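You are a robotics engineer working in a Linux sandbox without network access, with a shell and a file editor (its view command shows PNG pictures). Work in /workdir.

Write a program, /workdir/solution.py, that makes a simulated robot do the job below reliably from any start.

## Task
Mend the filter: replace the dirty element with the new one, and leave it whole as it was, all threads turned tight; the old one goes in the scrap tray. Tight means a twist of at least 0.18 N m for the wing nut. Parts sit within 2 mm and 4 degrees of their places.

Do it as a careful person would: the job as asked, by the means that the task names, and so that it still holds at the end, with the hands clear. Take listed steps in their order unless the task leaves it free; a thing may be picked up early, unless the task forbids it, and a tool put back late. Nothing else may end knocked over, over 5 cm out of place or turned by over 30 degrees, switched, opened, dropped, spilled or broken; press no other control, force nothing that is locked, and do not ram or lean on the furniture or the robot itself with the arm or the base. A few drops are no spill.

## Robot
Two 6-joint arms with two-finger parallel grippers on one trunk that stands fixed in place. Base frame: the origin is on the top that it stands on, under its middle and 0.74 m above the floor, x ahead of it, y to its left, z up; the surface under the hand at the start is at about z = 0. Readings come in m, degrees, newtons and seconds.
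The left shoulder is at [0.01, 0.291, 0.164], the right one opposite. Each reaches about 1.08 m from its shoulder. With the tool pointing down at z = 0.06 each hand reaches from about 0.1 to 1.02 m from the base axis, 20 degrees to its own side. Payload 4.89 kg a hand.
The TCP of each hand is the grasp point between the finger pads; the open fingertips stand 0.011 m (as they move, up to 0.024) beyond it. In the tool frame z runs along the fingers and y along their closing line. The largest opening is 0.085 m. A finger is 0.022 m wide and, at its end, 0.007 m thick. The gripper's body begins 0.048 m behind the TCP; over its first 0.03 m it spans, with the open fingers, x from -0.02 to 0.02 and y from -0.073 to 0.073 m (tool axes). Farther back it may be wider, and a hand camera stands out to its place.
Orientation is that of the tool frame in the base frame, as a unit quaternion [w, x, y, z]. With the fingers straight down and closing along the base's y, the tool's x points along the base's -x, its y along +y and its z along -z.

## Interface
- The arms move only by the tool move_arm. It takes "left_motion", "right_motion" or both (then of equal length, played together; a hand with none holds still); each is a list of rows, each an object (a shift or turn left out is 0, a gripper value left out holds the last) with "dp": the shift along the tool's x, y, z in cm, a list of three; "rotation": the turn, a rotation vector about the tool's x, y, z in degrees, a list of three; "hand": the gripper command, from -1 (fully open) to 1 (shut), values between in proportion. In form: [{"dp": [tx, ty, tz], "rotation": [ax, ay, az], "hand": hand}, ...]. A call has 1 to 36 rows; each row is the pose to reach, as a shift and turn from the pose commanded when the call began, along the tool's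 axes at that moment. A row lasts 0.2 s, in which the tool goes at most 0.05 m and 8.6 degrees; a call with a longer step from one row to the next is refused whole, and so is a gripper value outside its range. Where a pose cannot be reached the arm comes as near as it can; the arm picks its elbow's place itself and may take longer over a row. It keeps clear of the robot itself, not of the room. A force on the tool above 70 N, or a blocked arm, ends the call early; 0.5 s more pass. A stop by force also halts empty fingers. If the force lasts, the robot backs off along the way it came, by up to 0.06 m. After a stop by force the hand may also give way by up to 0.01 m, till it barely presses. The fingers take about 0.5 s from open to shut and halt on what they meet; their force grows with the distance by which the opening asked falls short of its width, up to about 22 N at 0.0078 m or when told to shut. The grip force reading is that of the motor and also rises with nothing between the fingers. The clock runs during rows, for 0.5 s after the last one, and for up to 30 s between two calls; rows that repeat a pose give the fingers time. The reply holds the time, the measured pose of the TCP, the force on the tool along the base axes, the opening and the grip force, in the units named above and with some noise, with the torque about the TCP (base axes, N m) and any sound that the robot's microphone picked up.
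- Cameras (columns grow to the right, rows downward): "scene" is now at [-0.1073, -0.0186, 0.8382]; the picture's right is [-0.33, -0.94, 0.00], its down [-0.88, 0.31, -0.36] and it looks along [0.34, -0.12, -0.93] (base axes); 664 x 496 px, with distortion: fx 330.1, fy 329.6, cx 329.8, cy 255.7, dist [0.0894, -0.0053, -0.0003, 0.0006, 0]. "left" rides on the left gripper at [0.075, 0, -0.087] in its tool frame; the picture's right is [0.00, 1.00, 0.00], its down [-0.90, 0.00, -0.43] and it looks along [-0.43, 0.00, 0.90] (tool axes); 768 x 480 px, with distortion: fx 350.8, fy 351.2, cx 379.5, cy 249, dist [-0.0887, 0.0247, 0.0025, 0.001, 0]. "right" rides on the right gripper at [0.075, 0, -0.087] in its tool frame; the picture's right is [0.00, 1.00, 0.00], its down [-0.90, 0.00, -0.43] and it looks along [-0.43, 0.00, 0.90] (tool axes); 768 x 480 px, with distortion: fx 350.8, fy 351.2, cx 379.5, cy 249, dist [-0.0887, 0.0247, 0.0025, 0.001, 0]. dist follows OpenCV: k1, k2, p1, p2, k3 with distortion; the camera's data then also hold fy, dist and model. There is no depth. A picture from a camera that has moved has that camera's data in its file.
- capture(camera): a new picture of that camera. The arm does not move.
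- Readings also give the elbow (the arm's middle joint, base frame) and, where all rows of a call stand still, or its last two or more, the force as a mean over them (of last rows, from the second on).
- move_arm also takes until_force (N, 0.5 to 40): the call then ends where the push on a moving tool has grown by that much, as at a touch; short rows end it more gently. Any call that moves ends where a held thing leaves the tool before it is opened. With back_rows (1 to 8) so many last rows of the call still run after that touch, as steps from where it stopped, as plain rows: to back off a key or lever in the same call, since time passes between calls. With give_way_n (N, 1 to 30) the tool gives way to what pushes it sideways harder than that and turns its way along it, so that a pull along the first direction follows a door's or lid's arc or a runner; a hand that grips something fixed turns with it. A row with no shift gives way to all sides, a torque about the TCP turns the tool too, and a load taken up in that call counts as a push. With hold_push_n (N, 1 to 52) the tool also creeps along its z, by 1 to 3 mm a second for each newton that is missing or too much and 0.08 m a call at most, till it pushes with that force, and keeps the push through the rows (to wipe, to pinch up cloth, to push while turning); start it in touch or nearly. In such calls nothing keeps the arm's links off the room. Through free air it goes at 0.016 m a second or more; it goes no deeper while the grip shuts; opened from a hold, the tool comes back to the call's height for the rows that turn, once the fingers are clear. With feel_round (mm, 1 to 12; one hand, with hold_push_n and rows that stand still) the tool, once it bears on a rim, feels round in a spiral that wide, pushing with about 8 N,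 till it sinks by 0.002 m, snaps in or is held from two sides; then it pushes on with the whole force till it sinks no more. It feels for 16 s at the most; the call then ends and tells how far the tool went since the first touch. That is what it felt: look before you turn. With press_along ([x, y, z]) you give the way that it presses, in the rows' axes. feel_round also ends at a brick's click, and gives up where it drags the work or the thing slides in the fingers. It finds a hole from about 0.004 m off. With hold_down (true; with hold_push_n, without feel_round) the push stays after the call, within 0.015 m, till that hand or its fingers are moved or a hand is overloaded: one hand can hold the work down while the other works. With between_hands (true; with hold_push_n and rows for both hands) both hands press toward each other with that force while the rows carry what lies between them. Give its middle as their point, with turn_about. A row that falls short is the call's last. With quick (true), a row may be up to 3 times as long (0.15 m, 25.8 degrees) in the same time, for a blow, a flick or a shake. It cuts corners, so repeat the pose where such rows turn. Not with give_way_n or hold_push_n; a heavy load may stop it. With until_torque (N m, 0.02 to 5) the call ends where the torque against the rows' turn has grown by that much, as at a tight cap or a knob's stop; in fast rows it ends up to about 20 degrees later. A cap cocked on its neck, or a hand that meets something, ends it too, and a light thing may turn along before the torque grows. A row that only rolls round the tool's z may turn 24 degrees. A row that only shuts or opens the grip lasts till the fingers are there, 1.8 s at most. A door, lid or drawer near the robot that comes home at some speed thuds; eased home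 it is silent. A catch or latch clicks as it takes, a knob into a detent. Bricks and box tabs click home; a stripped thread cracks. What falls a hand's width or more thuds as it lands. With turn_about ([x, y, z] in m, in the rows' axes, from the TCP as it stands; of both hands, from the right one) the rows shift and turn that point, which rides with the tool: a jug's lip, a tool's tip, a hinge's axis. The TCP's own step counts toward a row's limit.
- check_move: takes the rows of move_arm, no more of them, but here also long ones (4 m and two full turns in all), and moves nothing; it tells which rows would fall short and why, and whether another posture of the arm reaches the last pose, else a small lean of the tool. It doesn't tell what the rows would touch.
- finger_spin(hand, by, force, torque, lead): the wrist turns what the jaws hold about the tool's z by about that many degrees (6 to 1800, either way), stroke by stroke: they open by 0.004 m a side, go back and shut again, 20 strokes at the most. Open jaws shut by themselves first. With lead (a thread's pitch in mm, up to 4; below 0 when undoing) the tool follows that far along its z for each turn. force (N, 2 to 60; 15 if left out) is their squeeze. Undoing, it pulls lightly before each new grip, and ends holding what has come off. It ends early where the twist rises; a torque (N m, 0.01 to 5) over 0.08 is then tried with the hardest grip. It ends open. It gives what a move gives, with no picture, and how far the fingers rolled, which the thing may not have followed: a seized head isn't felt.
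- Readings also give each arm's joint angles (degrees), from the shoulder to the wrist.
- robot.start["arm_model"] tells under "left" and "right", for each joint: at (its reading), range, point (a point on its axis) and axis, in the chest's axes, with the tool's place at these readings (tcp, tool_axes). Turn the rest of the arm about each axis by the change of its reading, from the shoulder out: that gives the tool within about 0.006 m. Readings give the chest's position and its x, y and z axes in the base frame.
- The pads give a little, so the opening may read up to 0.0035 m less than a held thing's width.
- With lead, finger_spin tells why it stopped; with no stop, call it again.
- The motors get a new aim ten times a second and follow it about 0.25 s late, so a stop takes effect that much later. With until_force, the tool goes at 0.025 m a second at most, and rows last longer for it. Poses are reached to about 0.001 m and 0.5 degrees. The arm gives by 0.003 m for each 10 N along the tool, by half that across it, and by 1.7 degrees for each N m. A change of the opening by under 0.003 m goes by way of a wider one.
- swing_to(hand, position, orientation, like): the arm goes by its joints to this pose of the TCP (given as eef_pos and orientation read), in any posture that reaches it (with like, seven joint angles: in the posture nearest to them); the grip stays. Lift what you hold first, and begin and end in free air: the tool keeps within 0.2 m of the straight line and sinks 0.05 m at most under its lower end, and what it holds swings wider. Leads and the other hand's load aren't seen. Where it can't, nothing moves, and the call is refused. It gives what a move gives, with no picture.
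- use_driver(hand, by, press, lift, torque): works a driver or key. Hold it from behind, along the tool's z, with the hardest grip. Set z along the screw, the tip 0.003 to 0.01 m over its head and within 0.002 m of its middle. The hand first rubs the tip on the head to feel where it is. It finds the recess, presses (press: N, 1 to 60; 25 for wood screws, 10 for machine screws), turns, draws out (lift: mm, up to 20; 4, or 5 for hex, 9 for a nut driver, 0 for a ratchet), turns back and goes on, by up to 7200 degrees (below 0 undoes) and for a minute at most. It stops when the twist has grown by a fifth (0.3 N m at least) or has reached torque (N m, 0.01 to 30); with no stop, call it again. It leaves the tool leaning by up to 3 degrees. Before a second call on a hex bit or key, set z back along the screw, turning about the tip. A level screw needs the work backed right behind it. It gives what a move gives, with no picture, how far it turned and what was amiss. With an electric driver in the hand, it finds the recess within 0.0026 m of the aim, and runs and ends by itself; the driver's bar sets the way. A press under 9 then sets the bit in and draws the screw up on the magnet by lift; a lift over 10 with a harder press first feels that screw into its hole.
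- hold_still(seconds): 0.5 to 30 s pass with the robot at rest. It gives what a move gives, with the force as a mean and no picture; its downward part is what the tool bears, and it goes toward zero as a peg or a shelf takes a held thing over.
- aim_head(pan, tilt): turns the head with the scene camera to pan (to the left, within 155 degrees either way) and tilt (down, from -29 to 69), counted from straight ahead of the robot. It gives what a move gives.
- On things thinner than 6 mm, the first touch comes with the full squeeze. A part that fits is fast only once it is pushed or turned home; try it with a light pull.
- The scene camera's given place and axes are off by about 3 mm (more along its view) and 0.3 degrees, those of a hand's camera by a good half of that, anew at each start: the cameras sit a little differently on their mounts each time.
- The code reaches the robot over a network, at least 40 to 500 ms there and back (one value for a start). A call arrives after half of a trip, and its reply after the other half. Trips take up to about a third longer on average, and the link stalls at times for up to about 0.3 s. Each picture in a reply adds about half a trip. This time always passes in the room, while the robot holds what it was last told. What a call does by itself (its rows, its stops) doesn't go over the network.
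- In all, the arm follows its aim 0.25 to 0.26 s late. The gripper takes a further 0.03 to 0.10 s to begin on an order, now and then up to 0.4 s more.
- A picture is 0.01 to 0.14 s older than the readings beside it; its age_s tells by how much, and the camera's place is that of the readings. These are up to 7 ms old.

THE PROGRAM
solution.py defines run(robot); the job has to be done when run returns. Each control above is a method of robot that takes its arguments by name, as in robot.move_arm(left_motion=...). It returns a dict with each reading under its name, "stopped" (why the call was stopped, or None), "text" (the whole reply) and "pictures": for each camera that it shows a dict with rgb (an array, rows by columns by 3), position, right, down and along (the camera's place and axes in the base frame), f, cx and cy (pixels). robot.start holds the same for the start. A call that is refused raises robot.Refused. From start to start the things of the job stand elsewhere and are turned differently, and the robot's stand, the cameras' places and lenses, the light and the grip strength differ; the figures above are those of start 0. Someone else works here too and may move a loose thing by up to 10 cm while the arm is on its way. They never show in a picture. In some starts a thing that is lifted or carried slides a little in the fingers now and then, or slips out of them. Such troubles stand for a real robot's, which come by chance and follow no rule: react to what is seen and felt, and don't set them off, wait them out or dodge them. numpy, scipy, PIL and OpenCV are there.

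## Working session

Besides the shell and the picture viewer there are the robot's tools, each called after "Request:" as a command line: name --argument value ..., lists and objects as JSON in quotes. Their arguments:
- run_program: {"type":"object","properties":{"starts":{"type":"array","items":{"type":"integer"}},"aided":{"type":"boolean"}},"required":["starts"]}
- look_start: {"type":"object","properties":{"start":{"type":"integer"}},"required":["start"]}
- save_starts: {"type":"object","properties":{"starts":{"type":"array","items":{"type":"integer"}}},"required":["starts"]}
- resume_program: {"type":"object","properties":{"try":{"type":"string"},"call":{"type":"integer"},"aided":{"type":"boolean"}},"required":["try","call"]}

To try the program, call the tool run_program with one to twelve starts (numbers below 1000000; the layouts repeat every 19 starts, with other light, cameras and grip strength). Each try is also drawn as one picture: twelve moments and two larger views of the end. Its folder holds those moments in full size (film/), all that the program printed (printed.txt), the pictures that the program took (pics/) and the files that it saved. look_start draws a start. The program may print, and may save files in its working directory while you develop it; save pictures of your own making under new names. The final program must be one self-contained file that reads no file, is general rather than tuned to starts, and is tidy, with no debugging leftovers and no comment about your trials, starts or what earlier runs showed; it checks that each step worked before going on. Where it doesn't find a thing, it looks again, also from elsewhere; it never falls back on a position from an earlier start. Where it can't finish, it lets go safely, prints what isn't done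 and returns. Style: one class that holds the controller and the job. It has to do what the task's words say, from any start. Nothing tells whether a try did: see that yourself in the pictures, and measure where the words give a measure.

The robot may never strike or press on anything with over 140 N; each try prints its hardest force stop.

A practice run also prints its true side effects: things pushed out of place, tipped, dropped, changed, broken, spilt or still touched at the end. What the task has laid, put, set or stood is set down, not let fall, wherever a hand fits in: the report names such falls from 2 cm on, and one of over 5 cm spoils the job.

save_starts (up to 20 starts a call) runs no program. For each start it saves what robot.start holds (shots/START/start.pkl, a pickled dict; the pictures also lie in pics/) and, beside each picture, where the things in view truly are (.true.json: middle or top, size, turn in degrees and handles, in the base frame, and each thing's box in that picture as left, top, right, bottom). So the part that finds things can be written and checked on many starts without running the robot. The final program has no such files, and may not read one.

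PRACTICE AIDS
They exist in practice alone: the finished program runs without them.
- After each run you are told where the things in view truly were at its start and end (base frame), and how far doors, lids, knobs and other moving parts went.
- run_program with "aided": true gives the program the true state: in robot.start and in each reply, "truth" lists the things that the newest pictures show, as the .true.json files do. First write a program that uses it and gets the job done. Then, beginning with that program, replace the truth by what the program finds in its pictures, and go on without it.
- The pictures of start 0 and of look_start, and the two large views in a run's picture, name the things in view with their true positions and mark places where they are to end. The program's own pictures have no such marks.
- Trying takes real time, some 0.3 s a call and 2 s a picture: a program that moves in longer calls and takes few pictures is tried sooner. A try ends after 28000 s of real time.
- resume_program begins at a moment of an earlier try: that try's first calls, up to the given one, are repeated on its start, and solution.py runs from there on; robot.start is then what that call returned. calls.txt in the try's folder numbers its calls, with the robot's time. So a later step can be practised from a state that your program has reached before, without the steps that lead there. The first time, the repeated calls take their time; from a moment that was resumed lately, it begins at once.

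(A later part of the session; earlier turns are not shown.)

```bash
cd /workdir && wc -l job.py && sed -n 1,380p job.py
```

```text
1077 job.py
"""Replace the element of the oil filter.

The right arm takes off the wing nut and the bowl and sets them aside, puts the old
element in the scrap tray, stacks the new element, the bowl and the nut on the stud
and tightens the nut. The left arm keeps out of the way.
"""
from contextlib import suppress
from types import SimpleNamespace

import cv2
import numpy as np
from scipy.optimize import minimize
from scipy.spatial.transform import Rotation


class FilterChange:
    """The controller and the job, in metres, degrees and newtons.

    A place is (x, y, z, heading, tilt): the middle of a thing, the way it is turned
    about the vertical, and how far its top tilts that way. The hand's place is that of
    its grasp point; at heading and tilt 0 it points down and closes along y, with its
    camera toward -x.
    """

    X, Y, Z, HEADING, TILT = range(5)
    UP = np.array([0.0, 0.0, 1.0, 0.0, 0.0])

    OPEN = 0.085            # widest opening of the fingers
    LOOK = 0.145            # height of the hand for a close look
    CRUISE = 0.168          # height at which a held part clears the stud
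    HIGH = 0.40             # height at which the hands clear everything
    ROOM = 0.016            # clearance beyond which more is no better
    TRIES = 12              # grips that one step of the job may take

    STUD_TIP = 0.102
    THREAD_START = 0.098    # height of the nut's foot where its thread takes
    PITCH = 0.00125
    WING_GRIP = 0.026       # grasp point over the nut's middle, for turning it
    TIGHT = 0.27            # N m, half as much again as the task asks for

    def __init__(self, robot):
        self.robot = robot
        self.reading = robot.start
        self.camera_shift = np.zeros(3)
        self.table = None
        self.held = None
        self.hold = np.eye(4)
        self.held_width = 0.0
        self.doubted = np.zeros(2)
        self.missed = []

        wing = np.array([(x, y, z) for x in (-0.002, 0.002) for y, z in (
            (0.007, -0.008), (0.006, 0.001), (0.0135, 0.010), (0.017, 0.0115),
            (0.0205, 0.009), (0.021, 0.004), (0.016, -0.004))])
        hub = self.lathe((0.009, -0.011), (0.009, -0.008), (0.007, 0.001))
        cup = self.lathe((0.029, -0.03), (0.029, 0.021), (0.027, 0.0255),
                         (0.022, 0.028), (0.011, 0.03))
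        drum = self.lathe((0.0225, -0.0225), (0.0225, 0.0225))
        self.nut = self.part("wing nut", [hub, wing, wing * (1, -1, 1)], 0.018, 0.090, 0.011)
        self.bowl = self.part("bowl", [cup], 0.058, 0.030, 0.016)
        self.old = self.part("old element", [drum], 0.045, 0.036, 0.0135)
        self.new = self.part("new element", [drum], 0.045, 0.036, 0.0135)
        self.nut.rests = [(0.007, 117), (0.0115, 180)]
        self.bowl.rests.append((0.03, 180))
        self.parts = [self.nut, self.bowl, self.old, self.new]

        self.tray = self.thing(
            "scrap tray", [self.block((-0.061, 0.061), (-0.051, 0.051), (-0.0125, 0.0125))],
            [self.solid((0.007, 0.059, 0.017), x=x) for x in (-0.062, 0.062)]
            + [self.solid((0.069, 0.007, 0.017), y=y) for y in (-0.052, 0.052)])
        self.leaflet = self.thing(
            "leaflet", [self.block((0,), (-0.21, 0.21), (-0.15, 0.15))
                        @ self.frame(tilt=28)[:3, :3].T],
            [self.solid((0.042, 0.217, 0.155), x=0.027, z=-0.014, tilt=28),
             self.solid((0.06, 0.21, 0.065), x=0.06, z=-0.07)])
        self.base = self.thing(
            "filter base", [self.block((-0.035, 0.035), (-0.06, 0.06), (-0.003, 0.003)),
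                            self.lathe((0.036, 0.003), (0.034, 0.027)),
                            self.lathe((0.005, 0.027), (0.005, self.STUD_TIP))]
            + [self.block((0.035, 0.055), (y - 0.003, y + 0.003), (0.009, 0.015)) for y in (-0.016, 0.016)],
            [self.solid((0.039, 0.064, 0.011)), self.solid((0.039, 0.04, 0.03)),
             self.solid((0.015, 0.026, 0.022), x=0.045), self.solid((0.008, 0.008, 0.05), 0.008, z=0.05)])
        self.mast = self.thing(
            "mast", [self.block((-0.04, 0.078), (-0.027, 0.027), (0.09, 0.11)),
                     self.lathe((0.06, 0.0), (0.06, 0.03), (0.04, 0.09)),
                     self.lathe((0.022, 0.1), (0.022, 0.2))]
            + [self.lathe((0.09, 0.0), (0.09, 0.1)) + (0.06, y, 0) for y in (-0.42, 0.42)],
            [self.solid((0.078, 0.027, 0.055), z=0.055), self.solid((0.06, 0.06, 0.03), 0.06),
             self.solid((0.022, 0.022, 0.8), 0.022)]
            + [self.solid((0.09, 0.09, 0.25), 0.09, x=0.06, y=y) for y in (-0.42, 0.42)])
        self.mast.place = np.zeros(5)
        self.wall = self.thing("wall", [self.block((0,), (0,), (0,))],
                               [self.solid((0.5, 2, 2), x=0.5)])
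        self.things = self.parts + [self.tray, self.leaflet, self.base, self.mast, self.wall]

    # ------------------------------------------------------------------ the job

    def run(self):
        """Do the steps in order; where one fails, let go safely and say what is left."""
        steps = [("find the filter", self.prepare),
                 ("take the wing nut off", lambda: self.bring(self.nut, self.set_aside)),
                 ("take the bowl off", lambda: self.bring(self.bowl, self.set_aside)),
                 ("scrap the old element", lambda: self.bring(self.old, self.scrap)),
                 ("fit the new element", lambda: self.bring(self.new, self.fit_on)),
                 ("fit the bowl", lambda: self.bring(self.bowl, self.fit_on)),
                 ("tighten the wing nut", lambda: self.bring(self.nut, self.screw_on)),
                 ("check the result", self.inspect)]
        try:
            while steps:
                steps[0][1]()
                steps.pop(0)
            print("The filter is mended.")
        except (RuntimeError, LookupError, self.robot.Refused) as error:
            print(f"Stopped: {error}. Not done: {', '.join(name for name, _ in steps)}.")
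        self.withdraw()

    def prepare(self):
        """Clear the view, survey the table and measure the filter."""
        for arm in ("left", "right"):
            self.move([*self.hand(arm)[:2], self.HIGH, 0, 0], arm=arm)
        for x, y, heading in ((0.40, 0.80, 40), (0.0, 0.98, 95), (-0.38, 0.75, 150)):
            self.move([x, y, self.HIGH, heading, 0], arm="left")
        self.set_fingers(self.OPEN)
        survey = self.look_from_head(0)
        self.bowl.floor = self.bowl.seat
        for thing in (self.leaflet, self.tray, self.new, self.bowl):
            thing.place = next(self.leads(thing, survey), None)
        if not self.locate(self.bowl):
            raise RuntimeError("the filter is not in sight")
        self.measure_filter()
        self.bowl.floor = 0.0
        for thing in self.parts + [self.tray, self.base]:
            if thing.place is not None:
                survey.wood |= ~self.uncovered(survey, thing.shape, self.frame(*thing.place))
        self.table = survey
        far_edge = max(x for x in np.arange(0.3, 1, 0.01) for y in (-0.4, 0.45) if self.is_table((x, y)))
        self.wall.place = np.array([far_edge - 0.02, 0, 0, 0, 0])

    def measure_filter(self):
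        """Find the stud, and the hand camera's own offset, from two opposite views."""
        views, places = [], []
        for heading in (90, -90):
            self.travel([*self.bowl.place[:2], self.LOOK, heading, 0])
            views.append(self.look())
            blob = self.blob_at(self.bowl, views[-1], self.bowl.place)
            quality, place = self.fit(self.bowl, [blob], self.bowl.place, [self.X, self.Y])
            if quality < 0.8:
                raise RuntimeError("the bowl could not be measured")
            places.append(place)
        stud = np.mean(places, axis=0)[:2]
        self.camera_shift = views[0].pose[:3, :3].T @ (places[1] - places[0])[:3] / 2
        for part in (self.bowl, self.old, self.nut):
            part.place = np.array([*stud, part.seat + part.half[2], 0, 0])
        self.base.place = np.array([*stud, 0.003, 0, 0])
        view = self.look()
        _, self.base.place = self.best_heading(self.base, self.base.place, view,
                                               ~view.wood)

    def bring(self, part, deliver):
        """Fetch a part and deliver it, starting over whenever a check fails."""
        for _ in range(self.TRIES):
            if self.fetch(part) and deliver(part):
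                return
        raise RuntimeError(f"the {part.name} could not be put in its place")

    def scrap(self, part):
        """Set the held part down in the middle of the tray and see that it stays there."""
        for _ in range(self.TRIES):
            if not self.locate(self.tray):
                raise RuntimeError("the scrap tray is not in sight")
            if not self.holding():
                return False
            goal = self.choose([self.put_down_place(self.tray.place, heading, 0)
                                for heading in self.headings()], self.held_width + 0.02)
            self.travel(goal + 0.035 * self.UP)
            if not self.holding():
                return False
            if self.stays(self.tray):
                return self.put_down(goal) and self.is_scrapped()
        return False

    def is_scrapped(self):
        if not (self.locate(self.tray) and self.locate(self.old)):
            return False
        inside = self.apply(np.linalg.inv(self.frame(*self.tray.place)), self.old.place[:3])
        return bool(np.all(np.abs(inside) < self.tray.half + (-0.012, -0.012, 0.012)))

    def fit_on(self, part):
        """Lower the held part over the stud to its seat, and see that it sits there."""
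        seat = np.array([*self.base.place[:2], part.seat + part.half[2], 0, 0])
        if not self.lower_over_stud(part, part.seat):
            return False
        self.release(seat)
        return self.is_seated(part)

    def is_seated(self, part):
        """Whether a part is on its seat; one that is not even upright on the stud is astray."""
        seat = np.array([*self.base.place[:2], part.seat + part.half[2], 0, 0])
        blob = self.blob_at(part, self.look_at(seat), seat)
        quality, place = self.fit(part, [blob], seat, [self.Z])
        gap = place[2] - seat[2]
        part.astray = quality < 0.75 or not -0.004 < gap < 0.012
        if not part.astray:
            part.place = place
        return not part.astray and gap < 0.004

    def lower_over_stud(self, part, foot):
        """Bring the held part's foot down the stud to that height, feeling for the hole."""
        goal = self.choose([self.put_down_place(self.base.place, heading, 0, foot)
                            for heading in ([130] if part is self.nut else self.headings())],
                           self.held_width + 0.02)
        self.travel(goal + (self.STUD_TIP + 0.012 - foot) * self.UP)
        self.settle(goal + (self.STUD_TIP + 0.010 - foot) * self.UP)
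        for feel in range(4):
            if not self.holding():
                return False
            self.move([*self.hand()[:2], goal[2] - 0.008, *goal[3:]], step=0.003, until_force=4)
            if not self.holding():
                return False
            if self.hand()[2] < goal[2] + 0.005 and (feel or part is not self.nut):
                return True
            self.call("move_arm", right_motion=[{}] * 2, hold_push_n=8, feel_round=4 + 2 * feel)
        self.set_aside(part)
        return False

    def inspect(self):
        if not self.is_scrapped():
            self.bring(self.old, self.scrap)
        if not self.is_seated(self.bowl):
            raise RuntimeError("the bowl is not on its seat")

    def withdraw(self):
        """Put down whatever is held and lift the hand clear."""
        try:
            if self.held:
                self.set_aside(self.held)
            self.set_fingers(self.OPEN)
            self.move(self.hand() + 0.1 * self.UP, step=0.005, until_force=10)
        except (RuntimeError, LookupError, self.robot.Refused) as error:
            print(f"The hand could not withdraw: {error}.")

    # ----------------------------------------------------------------- the thread

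    def sees_nut_on_bowl(self):
        """Whether the nut shows against the bowl, on the stud or beside it; note its place."""
        nut = self.nut
        places = [np.array([*self.base.place[:2], nut.place[2], 0, 0])]
        if nut.astray:
            places[0][2] = self.THREAD_START + nut.half[2]
            places += [[*self.apply(self.frame(*places[0][:2], nut.seat, angle), (way, 0, nut.half[2])), 0, 0]
                       for way in (0.014, 0.021) for angle in range(0, 360, 24)]
        view = self.look_at(places[0], self.headings(), beyond=0.065)
        bowl = self.paint(view, self.bowl.shape, self.frame(*self.bowl.place))
        grey = np.where(bowl, view.blue < 0.4, 0.3)
        cover, place = max((self.best_heading(nut, place, view, grey) for place in places),
                           key=lambda one: one[0])
        nut.astray = cover < 0.4
        if not nut.astray:
            nut.place = place
        return not nut.astray

    def unscrew(self):
        """Turn the nut off in strokes; return whether it ends loose in the fingers."""
        for _ in range(24):
            stroke = self.grip_wings(undo=True)
            if not stroke:
                break
            if self.nut_gap() > 0.006:      # on its last turn it can catch; turning in frees it
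                self.turn_nut(-30)
                stroke += 30
            self.turn_nut(stroke)
            if not self.is_fast():
                self.take_hold(self.nut, self.hand() + (0, 0, -self.WING_GRIP, 90, 0))
                return True
        return False

    def screw_on(self, nut):
        """Start the held nut on its thread and turn it down until it is tight."""
        if not self.lower_over_stud(nut, self.THREAD_START):
            return False
        self.twist(-180, hold_push_n=4)
        if not self.holding():
            return False
        if not self.is_fast():
            self.set_aside(nut)
            return False
        self.held = None
        nut.place = np.array([*self.base.place[:2], self.THREAD_START + nut.half[2] - self.PITCH / 2,
                              self.hand()[self.HEADING] + 90, 0])
        tight = self.tighten()
        self.release(nut.place)
        return tight and self.nut_gap() < 0.002

    def tighten(self):
        """Run the nut down and draw it tight in small turns; return whether it got tight."""
        for _ in range(24):
            stroke = self.grip_wings(undo=False)
            if not stroke:
                break
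            slack = self.read_twist()
            pace = 20 if self.nut_gap() > 0.002 else 8
            if not self.turn_nut(stroke, pace=pace, until_torque=0.1):
                continue
            while self.hand()[self.HEADING] > -85:
                missing = self.TIGHT - (self.read_twist() - slack)
                if missing <= 0:
                    return True
                if self.turn_nut(-np.clip(missing / 0.02, 1.5, 8)):
                    return False
        return False

    def nut_gap(self):
        return self.nut.place[2] - self.nut.half[2] - self.nut.seat

    def grip_wings(self, undo):
        """Grip the nut's wings at the start of the wrist's range; return the stroke ahead."""
        wings = self.nut.place[self.HEADING] + 90
        start = (wings + 60) % 180 - 60 if undo else 150 - (150 - wings) % 180
        goal = np.array([*self.nut.place[:2], self.nut.place[2] + self.WING_GRIP, start, 0])
        self.set_fingers(0.055)
        if np.linalg.norm(self.hand()[:3] - goal[:3]) > 0.008:
            self.travel(goal + 0.015 * self.UP)
            self.move(goal, step=0.003, until_force=5)
        if abs(start - self.hand()[self.HEADING]) > 1:
            self.twist(start - self.hand()[self.HEADING])
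        for _ in range(4):
            self.settle(goal)
            width = self.set_fingers(0)
            if 0.002 < width < 0.007:
                return (130 if undo else -50) - start
            self.set_fingers(0.055)
            goal += (0.001 if width > 0.002 else -0.0015) * self.UP
        return 0

    def turn_nut(self, angle, **options):
        """Turn the gripped nut along its thread and keep count; return any stop."""
        before = self.hand()
        stop = self.twist(angle, angle * self.PITCH / 360, **options)
        turned = (self.hand() - before)[self.HEADING]
        if 170 < abs(turned) < 190:     # half a turn swings the hand to the stud's far side
            axis = (before + self.hand())[:2] / 2
            self.nut.place[:2] = self.base.place[:2] = (self.base.place[:2] + axis) / 2
        self.nut.place[self.HEADING] = self.hand()[self.HEADING] + 90
        self.nut.place[2] = np.clip(self.nut.place[2] + turned * self.PITCH / 360,
                                    self.nut.seat + self.nut.half[2],
                                    self.THREAD_START + self.nut.half[2])
        return stop

    def is_fast(self, force=3):
        """Pull with so much force: a part that is loose comes up with the hand."""
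        stop = self.move(self.hand() + 0.007 * self.UP, step=0.001, until_force=force)
        return bool(stop) and "left the tool" not in stop

    def read_twist(self):
        """The torque with which the nut resists tightening, as a mean of several readings."""
        readings = []
        for _ in range(5):
            self.call("hold_still", seconds=0.5)
            readings.append(self.reading["right_ft_torque"][2])
        return np.mean(readings)

    # ------------------------------------------------------ picking and placing

    def fetch(self, part):
        """Grip a part upright from above; one that has fallen over is set right instead."""
        if self.held:
            self.set_aside(self.held)
        if part is self.nut and (part.astray or self.is_on_stud(part)):
            if self.sees_nut_on_bowl() and np.allclose(part.place[:2], self.base.place[:2]):
                return self.unscrew()
        elif part.astray:
            self.is_seated(part)
        if (part.astray or not self.is_on_stud(part)) and not self.locate(part):
            if part is self.nut and self.feel_for_nut():
                return False
            raise RuntimeError(f"the {part.name} is not in sight")
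        across = self.wrap(part.place[self.HEADING] + np.array([90, 270]))
        grips = [np.array([*part.place[:2], part.place[2] + part.grip + 0.004, heading, 0])
                 for heading in (across if part is self.nut else self.headings())]
        if not part.place[self.TILT]:
```

```bash
cd /workdir && sed -n 380,760p job.py
```

```text
        if not part.place[self.TILT]:
            with suppress(LookupError):
                return self.pick(part, grips, part.width - 0.004, 0.04 if part is self.old else 0.03)
        self.set_right(part)
        return False

    def feel_for_nut(self):
        """Grip along each end of the base plate, where the nut does not show, and clear it."""
        for end in (0.049, -0.049):
            point = self.apply(self.frame(*self.base.place), (0, end, 0.014))
            self.nut.place, self.doubted = np.array([*point, self.base.place[3] + 90, 0]), point[:2]
            grips = [self.pinch(point, self.base.place[3] + turn, lean, 0, 0.004)
                     for lean in (0, -10, 10) for turn in (90, 270)]
            with suppress(LookupError):
                if self.pick(self.nut, grips, 0.003, self.OPEN):
                    self.set_aside(self.nut)
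                    self.nut.astray = True
                    return True
        return False

    def set_right(self, part):
        """Stand a toppled part up or, where there is no room for that, lay it in the open."""
        facing = part.place[self.HEADING]
        part.astray = True
        for grips, least, tilt in self.low_grips(part):
            with suppress(LookupError):
                self.pick(part, grips, least, 0.016)
                break
        else:
            raise RuntimeError(f"there is no room to grip the {part.name}")
        if self.held:
            heading, lean = self.hand()[3:]
            upright = np.clip(lean - tilt * np.cos(np.radians(heading - facing)), -30, 60)
            self.set_aside(part, heading + 180 - facing, upright, room=0.15)
            part.astray = True

    def low_grips(self, part):
        """Yield groups of grips, best first, with their least width and the tilt to undo."""
        facing, tilt = part.place[3:]
        point, width = self.apply(self.frame(*part.place), (0, 0, 0.6 * part.grip)), 2 * part.half[1]
        for ways in ([(180, -30), (0, 60)], [(180, -15), (0, 45)], [(180, 0), (0, 30), (0, 0)]):
            yield ([self.pinch(point, facing + turn, lean, width, 0.017) for turn, lean in ways],
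                   width - 0.006, tilt)
        for offsets in ([(0, 0, 0)], [(0.007, 0, 0), (-0.007, 0, 0), (0, 0, 0.006)]):
            yield ([self.pinch(self.apply(self.frame(*part.place[:3], facing + turn), offset),
                               facing + turn, lean, width, 0.004) for offset in offsets
                    for lean in (0, -20, 20) for turn in range(90, 450, 30)], 0.15 * part.width, 0)

    def pinch(self, point, heading, lean, width, depth):
        """The hand's place that has a point so deep between the pads, table permitting."""
        height, slope = point[2] - 0.001, abs(np.sin(np.radians(lean)))
        inset = min(0.011, height / max(2 * slope, 0.01))
        depth = min(depth, (height - inset * slope) / np.cos(np.radians(lean)))
        on_pad = (np.sign(lean) * (0.011 - inset), 0, self.fingertip(width) + depth)
        return np.array([*(point - self.apply(self.frame(0, 0, 0, heading, lean), on_pad)),
                         self.wrap(heading), lean])

    def pick(self, part, grips, least, play):
        """Go down on a part by touch, watching that it stays, and grip it at least so wide.

        The fingers open by the given play beyond the part's outline.
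        """
        grips = [grip for grip in grips if not any(
            np.allclose(grip, miss, atol=(0.003, 0.003, 0.003, 8, 5)) for miss in self.missed)]
        goal = self.choose(grips, [np.linspace(least, self.opening_for(part, grip, play), 5)
                                   for grip in grips], part)
        opening = self.opening_for(part, goal, play)
        watch = not self.is_on_stud(part) and np.abs(part.place[:2] - self.doubted).max() > 0.003
        self.set_fingers(opening)
        top = self.outline(part)[:, 2].max()
        above = goal + max(0, top + 0.008 - self.lowest(goal, 0)) * self.UP
        self.travel(above)
        if not watch or self.stays(part):
            self.settle(above)
            blocked = self.move(goal, step=0.004, until_force=5)
            if not blocked and (not watch or self.stays(part)):
                self.settle(goal)
                if least < self.set_fingers(0) < opening - 0.008:
                    self.take_hold(part, part.place)
                    if not self.is_fast(25):
                        return True
                    self.held = None
                self.set_fingers(opening)
                blocked = True
            if blocked:
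                part.astray = True
                self.missed.append(goal)
        self.move(above)
        return False

    def opening_for(self, part, grip, play):
        across = self.apply(np.linalg.inv(self.frame(*grip)), self.outline(part))[:, 1]
        return min(2 * np.abs(across).max() + play, self.OPEN)

    def take_hold(self, part, place):
        self.held, self.held_width = part, self.reading["right_gripper_width"]
        self.hold = np.linalg.inv(self.frame(*self.hand())) @ self.frame(*place)
        self.hold[1, 3] = 0
        part.astray = False

    def holding(self):
        """Whether the part is still in the fingers; one that is gone is marked astray."""
        if self.held and self.reading["right_finger_force"] < 5:
            self.call("hold_still", seconds=1.5)
        thinnest = 0.002 if self.held is self.nut else 0.015
        if self.held and self.reading["right_gripper_width"] < thinnest:
            self.held.place[:2] = self.hand()[:2]
            self.held.place[2] = self.held.half[2]
            self.held.astray, self.held = True, None
        return self.held is not None

    def set_aside(self, part, heading=None, tilt=0, room=0.08):
        """Set the held part down on a patch of the table with so much room around it."""
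        tried = []
        for _ in range(3):
            self.rise(self.CRUISE)
            if not self.holding():
                return False
            spots = self.free_spots(tried, room)
            goal = self.choose([self.put_down_place(spot, turn, tilt) for turn in
                                self.headings(heading) for spot in spots], self.held_width + 0.02)
            self.travel(goal + 0.065 * self.UP)
            if self.holding() and self.put_down(goal):
                return True
            tried.append(goal[:2])
        return False

    def free_spots(self, tried, enough):
        """Spots of bare table, best first: roomy ones near the filter."""
        spots = np.array([(x, y, 0.015) for x in np.arange(0.14, 0.42, 0.03)
                          for y in np.arange(-0.3, 0.31, 0.03)
                          if self.is_table((x, y)) and self.arm_room((x, y, 0.03, 45, 0)) > 0.02])
        room = self.distances(spots)
        for spot in tried:
            room = np.minimum(room, np.linalg.norm(spots[:, :2] - spot, axis=1) - 0.06)
        way = np.linalg.norm(spots[:, :2] - self.base.place[:2], axis=1)
        return spots[np.argsort(0.1 * way - np.minimum(room, enough))[:40]]

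    def put_down_place(self, spot, heading, tilt, floor=0.0):
        """The hand's place that has the held part over a spot with its foot at that height."""
        pose = self.frame(0, 0, 0, heading, tilt) @ self.hold
        foot = min(self.apply(pose, np.vstack(self.held.shape))[:, 2].min(),
                   self.lowest((0, 0, 0, heading, tilt), self.held_width))
        return np.array([*(spot[:2] - pose[:2, 3]), floor - foot, heading, tilt])

    def put_down(self, goal):
        """Lower the held part until it bears, and let go if that is on the table or tray."""
        self.move(goal + 0.015 * self.UP, step=0.005, until_force=4)
        if self.hand()[2] < goal[2] + 0.018 and self.holding():
            self.move(goal - 0.01 * self.UP, step=0.002, until_force=3)
        if not self.holding() or self.hand()[2] > goal[2] + 0.018:
            return False
        middle = (self.frame(*self.hand()) @ self.hold)[:2, 3]
        self.release(np.array([*middle, self.held.half[2], self.hand()[self.HEADING] + 90, 0]))
        return True

    def release(self, place):
        if self.held:
            self.held.place, self.held = place, None
        self.set_fingers(min(self.reading["right_gripper_width"] + 0.02, self.OPEN))
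        self.rise(self.LOOK)

    def is_table(self, place):
        """Whether the survey showed table top at a place, or only things of the job."""
        if self.table is None:
            return bool(-0.05 < place[0] < 0.75 and -0.55 < place[1] < 0.65)
        u, v = self.project(self.table, [[*place[:2], 0.0]])[0].astype(int).clip(0)
        return np.count_nonzero(self.table.wood[v - 4:v + 5, u - 4:u + 5]) > 50

    def is_on_stud(self, part):
        return (part.place is not None and part.place[2] > part.seat
                and np.linalg.norm(part.place[:2] - self.base.place[:2]) < 0.025)

    # ------------------------------------------------------------------- seeing

    def locate(self, thing):
        """Find a thing's place from close above, searching for it if need be."""
        for guess in self.search(thing):
            for heading in (0, 150):
                with suppress(LookupError):
                    quality, place = self.examine(thing, guess, heading)
                    if quality > 0.6:
                        thing.place = place
                        return True
        return False

    def examine(self, thing, guess, heading):
        """Follow a guess until the thing is right under the hand; return (quality, place)."""
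        for _ in range(3):
            view = self.look_at(guess, self.headings(heading))
            quality, place = max(self.sightings(thing, view), default=(0, guess), key=lambda one: (
                one[0] - 2 * np.linalg.norm(one[1][:2] - guess[:2])))
            if np.linalg.norm(place[:2] - guess[:2]) < 0.02:
                unsure = thing.astray or quality < (0.75 if thing is self.nut else 0.85)
                if quality and unsure and thing in (self.nut, self.bowl, self.new):
                    return self.study(thing, view, place)
                return quality, place
            guess = place
        return 0, guess

    def search(self, thing):
        """Yield places worth a close look: the last known one, then any seen from afar."""
        if thing.place is not None:
            yield thing.place.copy()
        for x, y in ((0.26, 0.05), (0.26, -0.2), (0.26, 0.3), (0.1, 0.22), (0.45, 0.0)):
            self.travel(self.choose([np.array([x, y, 0.33, heading, 0])
                                     for heading in (0, 45, 90)], self.OPEN))
            yield from self.leads(thing, self.look())
        for pan in (0, -25, 25):
            yield from self.leads(thing, self.look_from_head(pan))

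    def leads(self, thing, view):
        return iter([place for _, place in self.sightings(thing, view)[:3]])

    def sightings(self, thing, view):
        """List (quality, place) for the blobs that could be the thing, best first."""
        found = []
        for blob in self.blobs(thing, view):
            place = np.array([*self.ground(view, blob.middle, thing.floor + thing.half[2]), 0, 0])
            if not self.is_table(place) or abs(place[1]) > 0.55:
                continue
            size = self.paint(view, thing.shape, self.frame(*place)).sum()
            if 0.15 * size < blob.score.clip(0).sum() and blob.area < 4 * size:
                found.append(self.fit_upright(thing, [blob], place))
        return sorted((one for one in found if one[0] > 0.25), key=lambda one: -one[0])

    def fit_upright(self, thing, blobs, place):
        place = np.array([*place[:2], thing.floor + thing.half[2], 0, 0])
        if thing in (self.bowl, self.old, self.new):
            return self.fit(thing, blobs, place, [self.X, self.Y])
        return max((self.fit(thing, blobs, place + (0, 0, 0, heading, 0), [self.X, self.Y, self.HEADING])
                    for heading in (-60, 0, 60)), key=lambda one: one[0])

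    def study(self, part, view, place):
        """Tell from two sides whether a part stands, lies or hangs askew, and where."""
        other = self.look_at(place, self.headings(self.hand()[self.HEADING] + 180)[:-6])
        blobs = [blob for one in (view, other) if (blob := self.blob_at(part, one, place))]
        fits = [self.fit_upright(part, blobs, place)]
        fits += [self.fit(part, blobs, [*place[:2], height, heading, tilt], [self.X, self.Y, self.HEADING])
                 for height, tilt in part.rests for heading in range(0, 360, 45)]
        quality, place = max(fits, key=lambda one: one[0])
        if part is not self.nut and self.base.place is not None:
            starts = [np.array([*place[:3], heading, tilt])
                      for heading in range(0, 360, 90) for tilt in (20, 70)]
            if np.linalg.norm(place[:2] - self.base.place[:2]) < 0.06:
                starts += [np.array([*self.base.place[:2], part.seat + part.half[2] + 0.01, heading, 10])
                           for heading in range(0, 360, 90)]
            free = max((self.fit(part, blobs, start, range(5)) for start in starts),
                       key=lambda one: one[0])
            if free[0] > quality + 0.05:
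                quality, place = free
        axis = self.frame(*place)[:3, 2]
        if part is self.new and axis[2] < 0:
            axis = -axis
        tilt = np.degrees(np.arccos(np.clip(axis[2], -1, 1)))
        if tilt < 8:
            place[self.TILT] = 0
        elif tilt < 179:
            place[3:] = np.degrees(np.arctan2(axis[1], axis[0])), tilt
        if part is self.bowl and abs(tilt - 90) < 20:       # only a side view tells its ends apart
            side = self.look_at(place, self.headings((place[self.HEADING] + 120) % 180 - 30))
            return max((self.fit(part, [self.blob_at(part, side, place)], start, [self.X, self.Y, self.HEADING])
                        for start in (place, place + (0, 0, 0, 180, 180 - 2 * tilt))), key=lambda one: one[0])
        return quality, place

    def stays(self, thing):
        """Whether a new picture still shows the thing where it is believed to be."""
        blob = self.blob_at(thing, self.look(), thing.place)
        quality, place = self.fit(thing, [blob], thing.place, [self.X, self.Y])
        within = 0.012 if thing in (self.tray, self.old) else 0.005
        if quality > 0.3 and np.linalg.norm(place[:2] - thing.place[:2]) < within:
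            return True
        self.doubted = thing.place[:2].copy()
        return False

    def best_heading(self, thing, place, view, score):
        """Turn a place until the thing covers the highest mean score; return both."""
        places = [np.array([*place[:3], heading, 0]) for heading in range(0, 360, 3)]
        return max(((score[self.paint(view, thing.shape, self.frame(*place)) > 0].mean(), place)
                    for place in places), key=lambda one: one[0])

    def look_at(self, place, headings=None, beyond=0.0):
        """Take a picture with the hand over a place, or so far beyond it."""
        if not self.held:
            self.set_fingers(self.OPEN)
        height = self.CRUISE if self.held else self.LOOK
        self.travel(self.choose([
            np.array([*self.apply(self.frame(*place[:2], height, heading), (beyond, 0, 0)), heading, 0])
            for heading in headings or self.headings(0)], self.OPEN))
        return self.look()

    def look_from_head(self, pan):
        self.travel([0.52, -0.32, self.HIGH, 0, 0])
        self.call("aim_head", pan=pan, tilt=66)
        return self.look("scene")

    def look(self, camera="right"):
        """Take a picture and express its colours relative to those of the table top."""
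        picture = self.robot.capture(camera=camera)["pictures"][camera]
        focal = np.array([picture["f"], picture["fy"]])
        centre = np.array([picture["cx"], picture["cy"]])
        lens = np.array([[focal[0], 0, centre[0]], [0, focal[1], centre[1]], [0, 0, 1]])
        rgb, known = (cv2.undistort(image, lens, np.array(picture["dist"], float)) for image in
                      (picture["rgb"], np.full(picture["rgb"].shape[:2], 255, np.uint8)))
        r, g, b = np.log(cv2.GaussianBlur(rgb.astype(np.float32), (0, 0), 0.8) + 4).transpose(2, 0, 1)
        wood = (abs(r - b - 0.55) < 0.3) & (abs(r + b - 2 * g + 0.1) < 0.25) & (g > np.log(50))
        if not wood.any():
            raise RuntimeError("the table is not in sight")
        red, blue, light = (one - np.median(one[wood]) for one in (r - g, b - g, g))
        pose = np.eye(4)
        pose[:3] = np.array([picture[key] for key in ("right", "down", "along", "position")]).T
        if camera == "right":
            pose[:3, 3] += pose[:3, :3] @ self.camera_shift
        view = SimpleNamespace(red=red, blue=blue, light=light, known=known == 255, pose=pose,
                               wood=(abs(red) < 0.1) & (abs(blue) < 0.1), focal=focal,
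                               centre=centre, to_camera=np.linalg.inv(pose))
        hand = self.frame(*self.hand())
        view.known &= self.uncovered(view, self.fingers(self.reading["right_gripper_width"]), hand)
        if self.held:
            view.known &= self.uncovered(view, self.held.shape, hand @ self.hold)
        return view

    def colour(self, thing, view):
        """How much each pixel looks like the thing, from -1 to 1."""
        red, blue, light = view.red, view.blue, view.light
        if thing is self.bowl:
            tests = [(blue - 0.29) / 0.06, (0.05 - red) / 0.05]
        elif thing is self.new:
            tests = [(-blue - 0.2) / 0.08, (0.35 - red) / 0.08]
        elif thing is self.old:
            shade, dull = -light - red, (0.15 - red) / 0.05
            pale = np.minimum((shade - 0.3) / 0.15, 0)
            broad = cv2.morphologyEx(shade, cv2.MORPH_OPEN, self.disc(view, 0.014))
            in_tray = np.any([blob.inside for blob in self.blobs(self.tray, view)], axis=0)
            tests = [np.where(in_tray, np.maximum(dull, pale),
                              np.minimum(dull, pale + np.maximum((broad - 0.7) / 0.2, 0)))]
        elif thing is self.nut:
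            tests = [(blue - red - 0.17) / 0.08]
        elif thing is self.tray:
            tests = [(red - 0.35) / 0.1]
        else:
            tests = [(blue - 0.11) / 0.04, (light + 0.05) / 0.1]
        return np.clip(np.min(tests, axis=0), -1, 1)

    def blobs(self, thing, view):
        """Yield the patches of the thing's colour, leaving out others that share it."""
        others = [self.mast, self.leaflet]
        if thing is self.nut:
            others += [self.base, self.bowl, self.new]
        if thing is self.old:
            others += [self.new, self.bowl]
        score, hidden = self.colour(thing, view), np.zeros_like(view.known)
        for other in others:
            if other is not thing and other is not self.held and other.place is not None:
                hidden |= ~self.uncovered(view, other.shape, self.frame(*other.place))
        if thing is self.nut:
            hidden |= self.broad(view, hidden | (score > 0), 0.03)
        score = score * (view.known & ~hidden)
        mask = cv2.morphologyEx((score > 0).astype(np.uint8), cv2.MORPH_OPEN, np.ones((2, 2), np.uint8))
        mask = cv2.morphologyEx(mask, cv2.MORPH_CLOSE, self.disc(view, 0.008))
        for contour in cv2.findContours(mask, cv2.RETR_EXTERNAL, cv2.CHAIN_APPROX_SIMPLE)[0]:
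            hull = cv2.convexHull(contour)
            moments = cv2.moments(hull)
            if moments["m00"] > 15:
                inside = cv2.fillConvexPoly(np.zeros_like(mask), hull, 1) > 0
                yield SimpleNamespace(
                    view=view, area=moments["m00"], inside=inside,
                    middle=np.array([moments["m10"], moments["m01"]]) / moments["m00"],
                    score=np.where(inside, np.maximum(score, 0), np.minimum(score, 0)))

    def blob_at(self, thing, view, place):
        """The blob that overlaps most with the thing at that place, if any."""
        shown = self.paint(view, thing.shape, self.frame(*place)) > 0
        return max((blob for blob in self.blobs(thing, view) if blob.inside[shown].any()),
                   key=lambda blob: blob.score[shown].clip(0).sum(), default=None)

    def fit(self, thing, blobs, place, free):
        """Vary the free numbers of a place until the thing's outline matches the blobs.

        Returns the overlap, from 0 to 1, and the place.
        """
```

```bash
cd /workdir && sed -n 760,1100p job.py; cat dev/ed.py dev/build.sh dev/res.py
```

```text
        """
        place, free = np.array(place, float), list(free)
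        if not any(blobs):
            return 0.0, place
        total = sum(blob.score.clip(0).sum() for blob in blobs) + 1
        steps = np.eye(5)[free] * (*[0.2 * thing.half.max()] * 3, 15, 10)

        def misfit(change):
            pose, hits, misses = self.frame(*place + change @ steps), 0, 0
            for blob in blobs:
                shown = self.paint(blob.view, thing.shape, pose)
                x, y, w, h = cv2.boundingRect(shown)
                covered = blob.score[y:y + h, x:x + w][shown[y:y + h, x:x + w] > 0]
                hits += covered[covered > 0].sum()
                misses += 0.02 * covered.size - covered[covered < 0].sum()
            return -hits / (total + misses)

        for size in (1, 0.3):
            simplex = size * np.vstack([np.zeros(len(free)), np.eye(len(free))])
            best = minimize(misfit, simplex[0], method="Nelder-Mead",
                            options={"initial_simplex": simplex, "xatol": 0.02, "fatol": 1e-3})
            place = place + best.x @ steps
        return -best.fun, place

    def paint(self, view, shape, pose):
        """The pixels that a shape covers in a view."""
        canvas = np.zeros(view.light.shape, np.uint8)
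        for piece in shape:
            points = self.apply(pose, piece)
            points = points[self.apply(view.to_camera, points)[:, 2] > 0.005]
            if len(points):
                pixels = np.int32(16 * self.project(view, points))
                cv2.fillConvexPoly(canvas, cv2.convexHull(pixels), 1, shift=4)
        return canvas

    def uncovered(self, view, shape, pose):
        return cv2.dilate(self.paint(view, shape, pose), np.ones((9, 9), np.uint8)) == 0

    @staticmethod
    def broad(view, mask, diameter):
        """The part of a mask that discs of this size on the table can cover, and its seam."""
        radius = diameter / 2 * view.focal[0] / view.pose[2, 3]
        core = cv2.distanceTransform(np.uint8(mask), cv2.DIST_L2, 5) > radius
        return cv2.distanceTransform(np.uint8(~core), cv2.DIST_L2, 5) < radius + 3

    @staticmethod
    def disc(view, diameter):
        """A round mask that is about so wide on the table."""
        size = 1 + 2 * int(diameter / 2 * view.focal[0] / view.pose[2, 3])
        return cv2.getStructuringElement(cv2.MORPH_ELLIPSE, (size, size))

    def project(self, view, points):
        seen = self.apply(view.to_camera, points)
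        return seen[:, :2] / seen[:, 2:] * view.focal + view.centre

    @staticmethod
    def ground(view, pixel, height):
        """The point at that height which a pixel shows."""
        ray = view.pose[:3, :3] @ np.append((pixel - view.centre) / view.focal, 1)
        return view.pose[:3, 3] + ray * (height - view.pose[2, 3]) / min(ray[2], -1e-6)

    # ----------------------------------------------------------------- planning

    def choose(self, places, openings, ignore=None):
        """The first of the hand's places with most room that the arm can reach.

        The fingers have one opening for all places, or pass through several at each.
        """
        if np.isscalar(openings):
            hands = [self.hand_points(openings)] * len(places)
        else:
            hands = [np.vstack([self.hand_points(one) for one in several]) for several in openings]
        rooms = np.minimum([self.clearance(place, points, ignore)
                            for place, points in zip(places, hands)], self.ROOM)
        refused = []
        for index in np.argsort(-np.round(rooms / 0.002), kind="stable"):
            place = places[index]
            if rooms[index] < -0.003 or refused.count(place[self.HEADING]) > 3:
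                continue
            path = self.along([self.hand(), *self.route(place)], 5) + [place]
            if "every row is in reach" in self.robot.check_move(right_motion=self.rows(path))["text"]:
                return place
            refused.append(place[self.HEADING])
        raise LookupError("the hand has no room to reach in")

    def route(self, goal):
        """Up, upright across and down, at the least height that has room all the way."""
        start, goal = self.hand(), np.array(goal, float)
        if np.linalg.norm(goal[:2] - start[:2]) < 0.01 and np.abs(goal - start)[3:].max() < 5:
            return [goal]
        points = self.hand_points(self.reading["right_gripper_width"])
        if self.held:
            points = np.vstack([points, self.apply(self.hold, np.vstack(self.held.shape))])
        detour = (start + goal) / 2
        detour[0] = max(detour[0], 0.22)
        options = []
        for height in np.arange(self.CRUISE if self.held else self.LOOK, self.HIGH + 0.03, 0.04):
            for across in ([start, goal], [start, detour, goal]):
                corners = [corner + max(0, height - corner[2]) * self.UP for corner in
                           [start, *(one * (1, 1, 1, 1, 0) for one in across), goal]]
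                room = min(self.clearance(place, points) for place in corners[:1] + self.along(corners, 11))
                if room > 0.008:
                    return corners + [goal]
                options.append((room, corners + [goal]))
        return max(options, key=lambda option: option[0])[1]

    def along(self, corners, count):
        """So many places on each leg between the corners."""
        return [place for a, b in zip(corners, corners[1:]) if self.differ(a, b, 0.002)
                for place in np.linspace(a, b, count + 1)[1:]]

    def clearance(self, place, points, ignore=None):
        """The least distance from the hand and arm at a place to anything around."""
        points = self.apply(self.frame(*place), points)
        if points[:, 2].min() < -0.001:
            return -1
        return min(self.distances(points, ignore).min(), self.arm_room(place))

    def arm_room(self, place):
        """The room of the wrist and elbow at a place; none near a joint's end or singularity."""
        pose = self.frame(*place)
        shoulder, wrist = np.array([0.06, -0.42, 0.164]), self.apply(pose, (0, 0, 0.242))
        x, y, _ = wrist - shoulder
        bearing = np.arctan2(y, x) - np.arcsin(0.134 / max(np.hypot(x, y), 0.134))
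        ahead, left, up = self.frame(heading=np.degrees(bearing))[:3, :3].T
        outward = np.cross(left, pose[:3, 2])
        bend = wrist - 0.1 * outward / np.linalg.norm(outward)
        far, high = (bend - shoulder) @ ahead, (bend - shoulder) @ up
        span, upper_arm, forearm = np.hypot(far, high), 0.425, 0.392
        roll = place[self.HEADING] - np.degrees(bearing)
        if not 0.15 < span < 0.795 or np.linalg.norm(outward) < 0.65 or abs(roll) > 166:
            return -1
        slope = np.arctan2(high, far) + np.arccos(
            (upper_arm ** 2 + span ** 2 - forearm ** 2) / (2 * upper_arm * span))
        elbow = shoulder + upper_arm * np.cos(slope) * ahead + 0.14 * left
        joints = np.array([wrist, bend, bend - 0.127 * left])
        return min(self.distances(joints, self.mast).min() - 0.065, joints[:, 2].min() - 0.065,
                   np.hypot(*elbow[:2]) - 0.09)

    def distances(self, points, ignore=None):
        """The signed distance from each point to the nearest thing that is not held."""
        nearest = np.full(len(points), np.inf)
        for thing in self.things:
            if thing.place is None or thing is ignore or thing is self.held:
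                continue
            local = self.apply(np.linalg.inv(self.frame(*thing.place)), points)
            for to_solid, half, rounding in thing.solids:
                x, y, z = (np.abs(self.apply(to_solid, local)) - half + (rounding, rounding, 0)).T
                side = np.hypot(x.clip(0), y.clip(0)) + np.maximum(x, y).clip(None, 0) - rounding
                nearest = np.minimum(nearest, np.hypot(side.clip(0), z.clip(0))
                                     + np.maximum(side, z).clip(None, 0))
        return nearest

    def fingertip(self, opening):
        """The height of the fingers' ends in the hand's frame."""
        return 0.013 * (opening / self.OPEN) ** 2 - 0.024

    def fingers(self, opening):
        """The fingers as convex pieces in the hand's frame."""
        tip, y = self.fingertip(opening), opening / 2
        pad = np.vstack([self.block((-0.011, 0.011), (y, y + 0.007), (tip,)),
                         self.block((-0.011, 0.011), (y, y + 0.014), (tip + 0.014, tip + 0.04))])
        link = np.vstack([self.block((-0.016, 0.016), (y + 0.002, y + 0.02), (tip + 0.04,)),
                          self.block((-0.02, 0.02), (0.008, 0.073), (0.065, 0.078))])
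        return [piece * (1, side, 1) for piece in (pad, link) for side in (1, -1)]

    def hand_points(self, opening):
        """Points spread over the fingers, the camera and the gripper's body."""
        camera = self.block((-0.098, -0.03), (-0.025, 0.025), (0.078, 0.125))
        body = self.lathe(*[(0.042, z) for z in np.linspace(0.075, 0.2, 5)])[::4]
        points = [body]
        for piece in self.fingers(opening) + [camera]:
            first, second = np.triu_indices(len(piece))
            points.append((piece[first] + piece[second]) / 2)
        return np.unique(np.vstack(points).round(4), axis=0)

    def lowest(self, place, opening):
        return self.apply(self.frame(*place), np.vstack(self.fingers(opening)))[:, 2].min()

    def outline(self, thing):
        return self.apply(self.frame(*thing.place), np.vstack(thing.shape))

    def headings(self, wanted=None):
        """The headings that the wrist can take, nearest to the wanted or present one first."""
        wanted = self.hand()[self.HEADING] if wanted is None else self.wrap(wanted)
        return sorted(range(-90, 196, 15), key=lambda heading: abs(heading - wanted))

    # ------------------------------------------------------------------- moving

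    def travel(self, goal):
        for place in self.route(goal):
            if self.differ(place, self.hand(), 0.002):
                stop = self.move(place)
                if stop and "left the tool" not in stop:
                    raise RuntimeError(f"the arm was {stop}")
                if stop:
                    return

    def rise(self, height):
        hand = self.hand()
        if hand[2] < height - 0.002:
            self.move([*hand[:2], height, *hand[3:]])

    def settle(self, goal):
        """Take out what is left of the last move's error."""
        for _ in range(2):
            if self.differ(goal, self.hand(), 0.0006):
                self.move(goal, step=0.004)

    def move(self, goal, step=0.04, arm="right", **options):
        """Move a hand straight to a place; return why it stopped short, if it did."""
        start, goal, loaded = self.hand(arm), np.array(goal, float), bool(self.held)
        change = np.abs(goal - start)
        count = int(max(np.linalg.norm(change[:3]) / step, change[3:].sum() / 7)) + 1
        calls = int(max(count / 35, change[3:].sum() / 160)) + 1
        for path in np.array_split(np.linspace(start, goal, count + 1)[1:], calls):
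            rows = self.rows([*path, path[-1]], arm)
            stop = self.call("move_arm", **{f"{arm}_motion": rows}, **options)
            if stop and "left the tool" in stop and self.holding() == loaded:
                return self.move(goal, step, arm, **options)
            if stop:
                return stop
        return None

    def twist(self, angle, rise=0.0, pace=22.5, **options):
        """Turn the upright hand about its own axis, anticlockwise as seen from above."""
        shares = np.linspace(0, 1, int(abs(angle) / pace) + 2)[1:]
        rows = [{"dp": [0, 0, float(-100 * rise * share)], "rotation": [0, 0, float(-angle * share)]}
                for share in shares]
        return self.call("move_arm", right_motion=rows, **options)

    def set_fingers(self, opening):
        """Open or shut the fingers; return the opening that they reach."""
        if opening == 0 or abs(self.reading["right_gripper_width"] - opening) > 0.002:
            self.call("move_arm", right_motion=[{"hand": float(1 - 2 * opening / self.OPEN)}])
        return self.reading["right_gripper_width"]

    def rows(self, places, arm="right"):
        """Places as rows of a motion, which count along the tool's own axes."""
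        to_hand, flip = np.linalg.inv(self.hand_pose(arm)), np.array([-1, 1, -1])
        steps = [to_hand @ self.frame(*place) for place in places]
        return [{"dp": (100 * flip * step[:3, 3]).tolist(),
                 "rotation": (flip * Rotation.from_matrix(step[:3, :3]).as_rotvec(degrees=True)).tolist()}
                for step in steps]

    def call(self, control, **arguments):
        """Work a control and keep its readings; return why it ended early, if it did."""
        self.reading = getattr(self.robot, control)(**arguments)
        short = "at the end of its reach" if "out of reach" in self.reading["text"] else None
        return self.reading["stopped"] or short

    def hand_pose(self, arm="right"):
        w, *xyz = self.reading[f"{arm}_orientation"]
        pose = np.eye(4)
        pose[:3, :3] = Rotation.from_quat([*xyz, w]).as_matrix() * (-1, 1, -1)
        pose[:3, 3] = self.reading[f"{arm}_eef_pos"]
        return pose

    def hand(self, arm="right"):
        """The measured place of a hand."""
        pose = self.hand_pose(arm)
        heading, tilt = np.degrees(np.arctan2([-pose[0, 1], -pose[2, 0]], [pose[1, 1], pose[2, 2]]))
        return np.array([*pose[:3, 3], self.wrap(heading), tilt])

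    # ----------------------------------------------------------------- geometry

    def part(self, name, shape, width, seat, grip):
        """A loose part: its width in the fingers, its foot's height on the filter, and
        the point along its axis where it is gripped."""
        part = self.thing(name, shape, [])
        radius = part.half[1]
        part.solids = [self.solid((radius, radius, part.half[2]), radius)]
        part.width, part.seat, part.grip = width, seat, grip
        part.rests = [(radius, 90)]         # height and tilt in which it may lie after a fall
        return part

    @staticmethod
    def thing(name, shape, solids):
        """A thing: convex pieces to see it by and solids to keep clear of, about its middle."""
        return SimpleNamespace(name=name, shape=shape, solids=solids, place=None, floor=0.0,
                               half=np.ptp(np.vstack(shape), axis=0) / 2, astray=False)

    def solid(self, half, rounding=0.0, **place):
        """A box with rounded upright edges."""
        return np.linalg.inv(self.frame(**place)), np.array(half), rounding

    @staticmethod
    def frame(x=0.0, y=0.0, z=0.0, heading=0.0, tilt=0.0):
        (ch, ct), (sh, st) = np.cos(np.radians([heading, tilt])), np.sin(np.radians([heading, tilt]))
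        return np.array([[ch * ct, -sh, ch * st, x], [sh * ct, ch, sh * st, y],
                         [-st, 0, ct, z], [0, 0, 0, 1]])

    @staticmethod
    def apply(pose, points):
        return np.asarray(points) @ pose[:3, :3].T + pose[:3, 3]

    @staticmethod
    def lathe(*profile):
        angles = np.linspace(0, 2 * np.pi, 32, endpoint=False)
        return np.array([(r * np.cos(a), r * np.sin(a), z) for r, z in profile for a in angles])

    @staticmethod
    def block(xs, ys, zs):
        return np.array([(x, y, z) for x in xs for y in ys for z in zs], float)

    @staticmethod
    def differ(a, b, distance):
        """Whether two places are more than a distance or a degree apart."""
        return bool(np.any(np.abs(a - b) > (distance, distance, distance, 1, 1)))

    @staticmethod
    def wrap(heading):
        """A heading within the range of the wrist."""
        return (heading + 125) % 360 - 125


def run(robot):
    FilterChange(robot).run()
class Ed:
    def __init__(s,f='/workdir/job.py'): s.f=f; s.s=open(f).read()
    def rep(s,a,b,n=1):
        assert s.s.count(a)==n,(a,s.s.count(a)); s.s=s.s.replace(a,b)
    def between(s,a,b,new):
        assert s.s.count(a)==1,(a,s.s.count(a))
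        i=s.s.index(a); k=s.s.index(b,i); s.s=s.s[:i]+new+s.s[k:]
    def save(s): open(s.f,'w').write(s.s)
#!/bin/bash
# dev/build.sh            -> final file
# dev/build.sh wrap [inj] -> with logging (and a fault injection file)
cd /workdir
if [ -z "$1" ]; then cp job.py solution.py; else cat job.py dev/wrap.py $2 > solution.py; fi
python3 -m py_compile solution.py && wc -l solution.py
import sys,glob,re
for d in sorted(glob.glob('/workdir/runs/%s_start*'%sys.argv[1]),key=lambda s:int(s.split('start')[-1])):
    t=open(d+'/printed.txt').read().strip().replace('\n',' | ')
    try:
        L=open(d+'/log.txt').read(); tw=re.findall(r'< read_twist (\S+)',L)
        t+=' tw '+' '.join('%.2f'%float(x) for x in tw[-5:])
    except Exception: pass
    print(d.split('start')[-1],t[:260])
```

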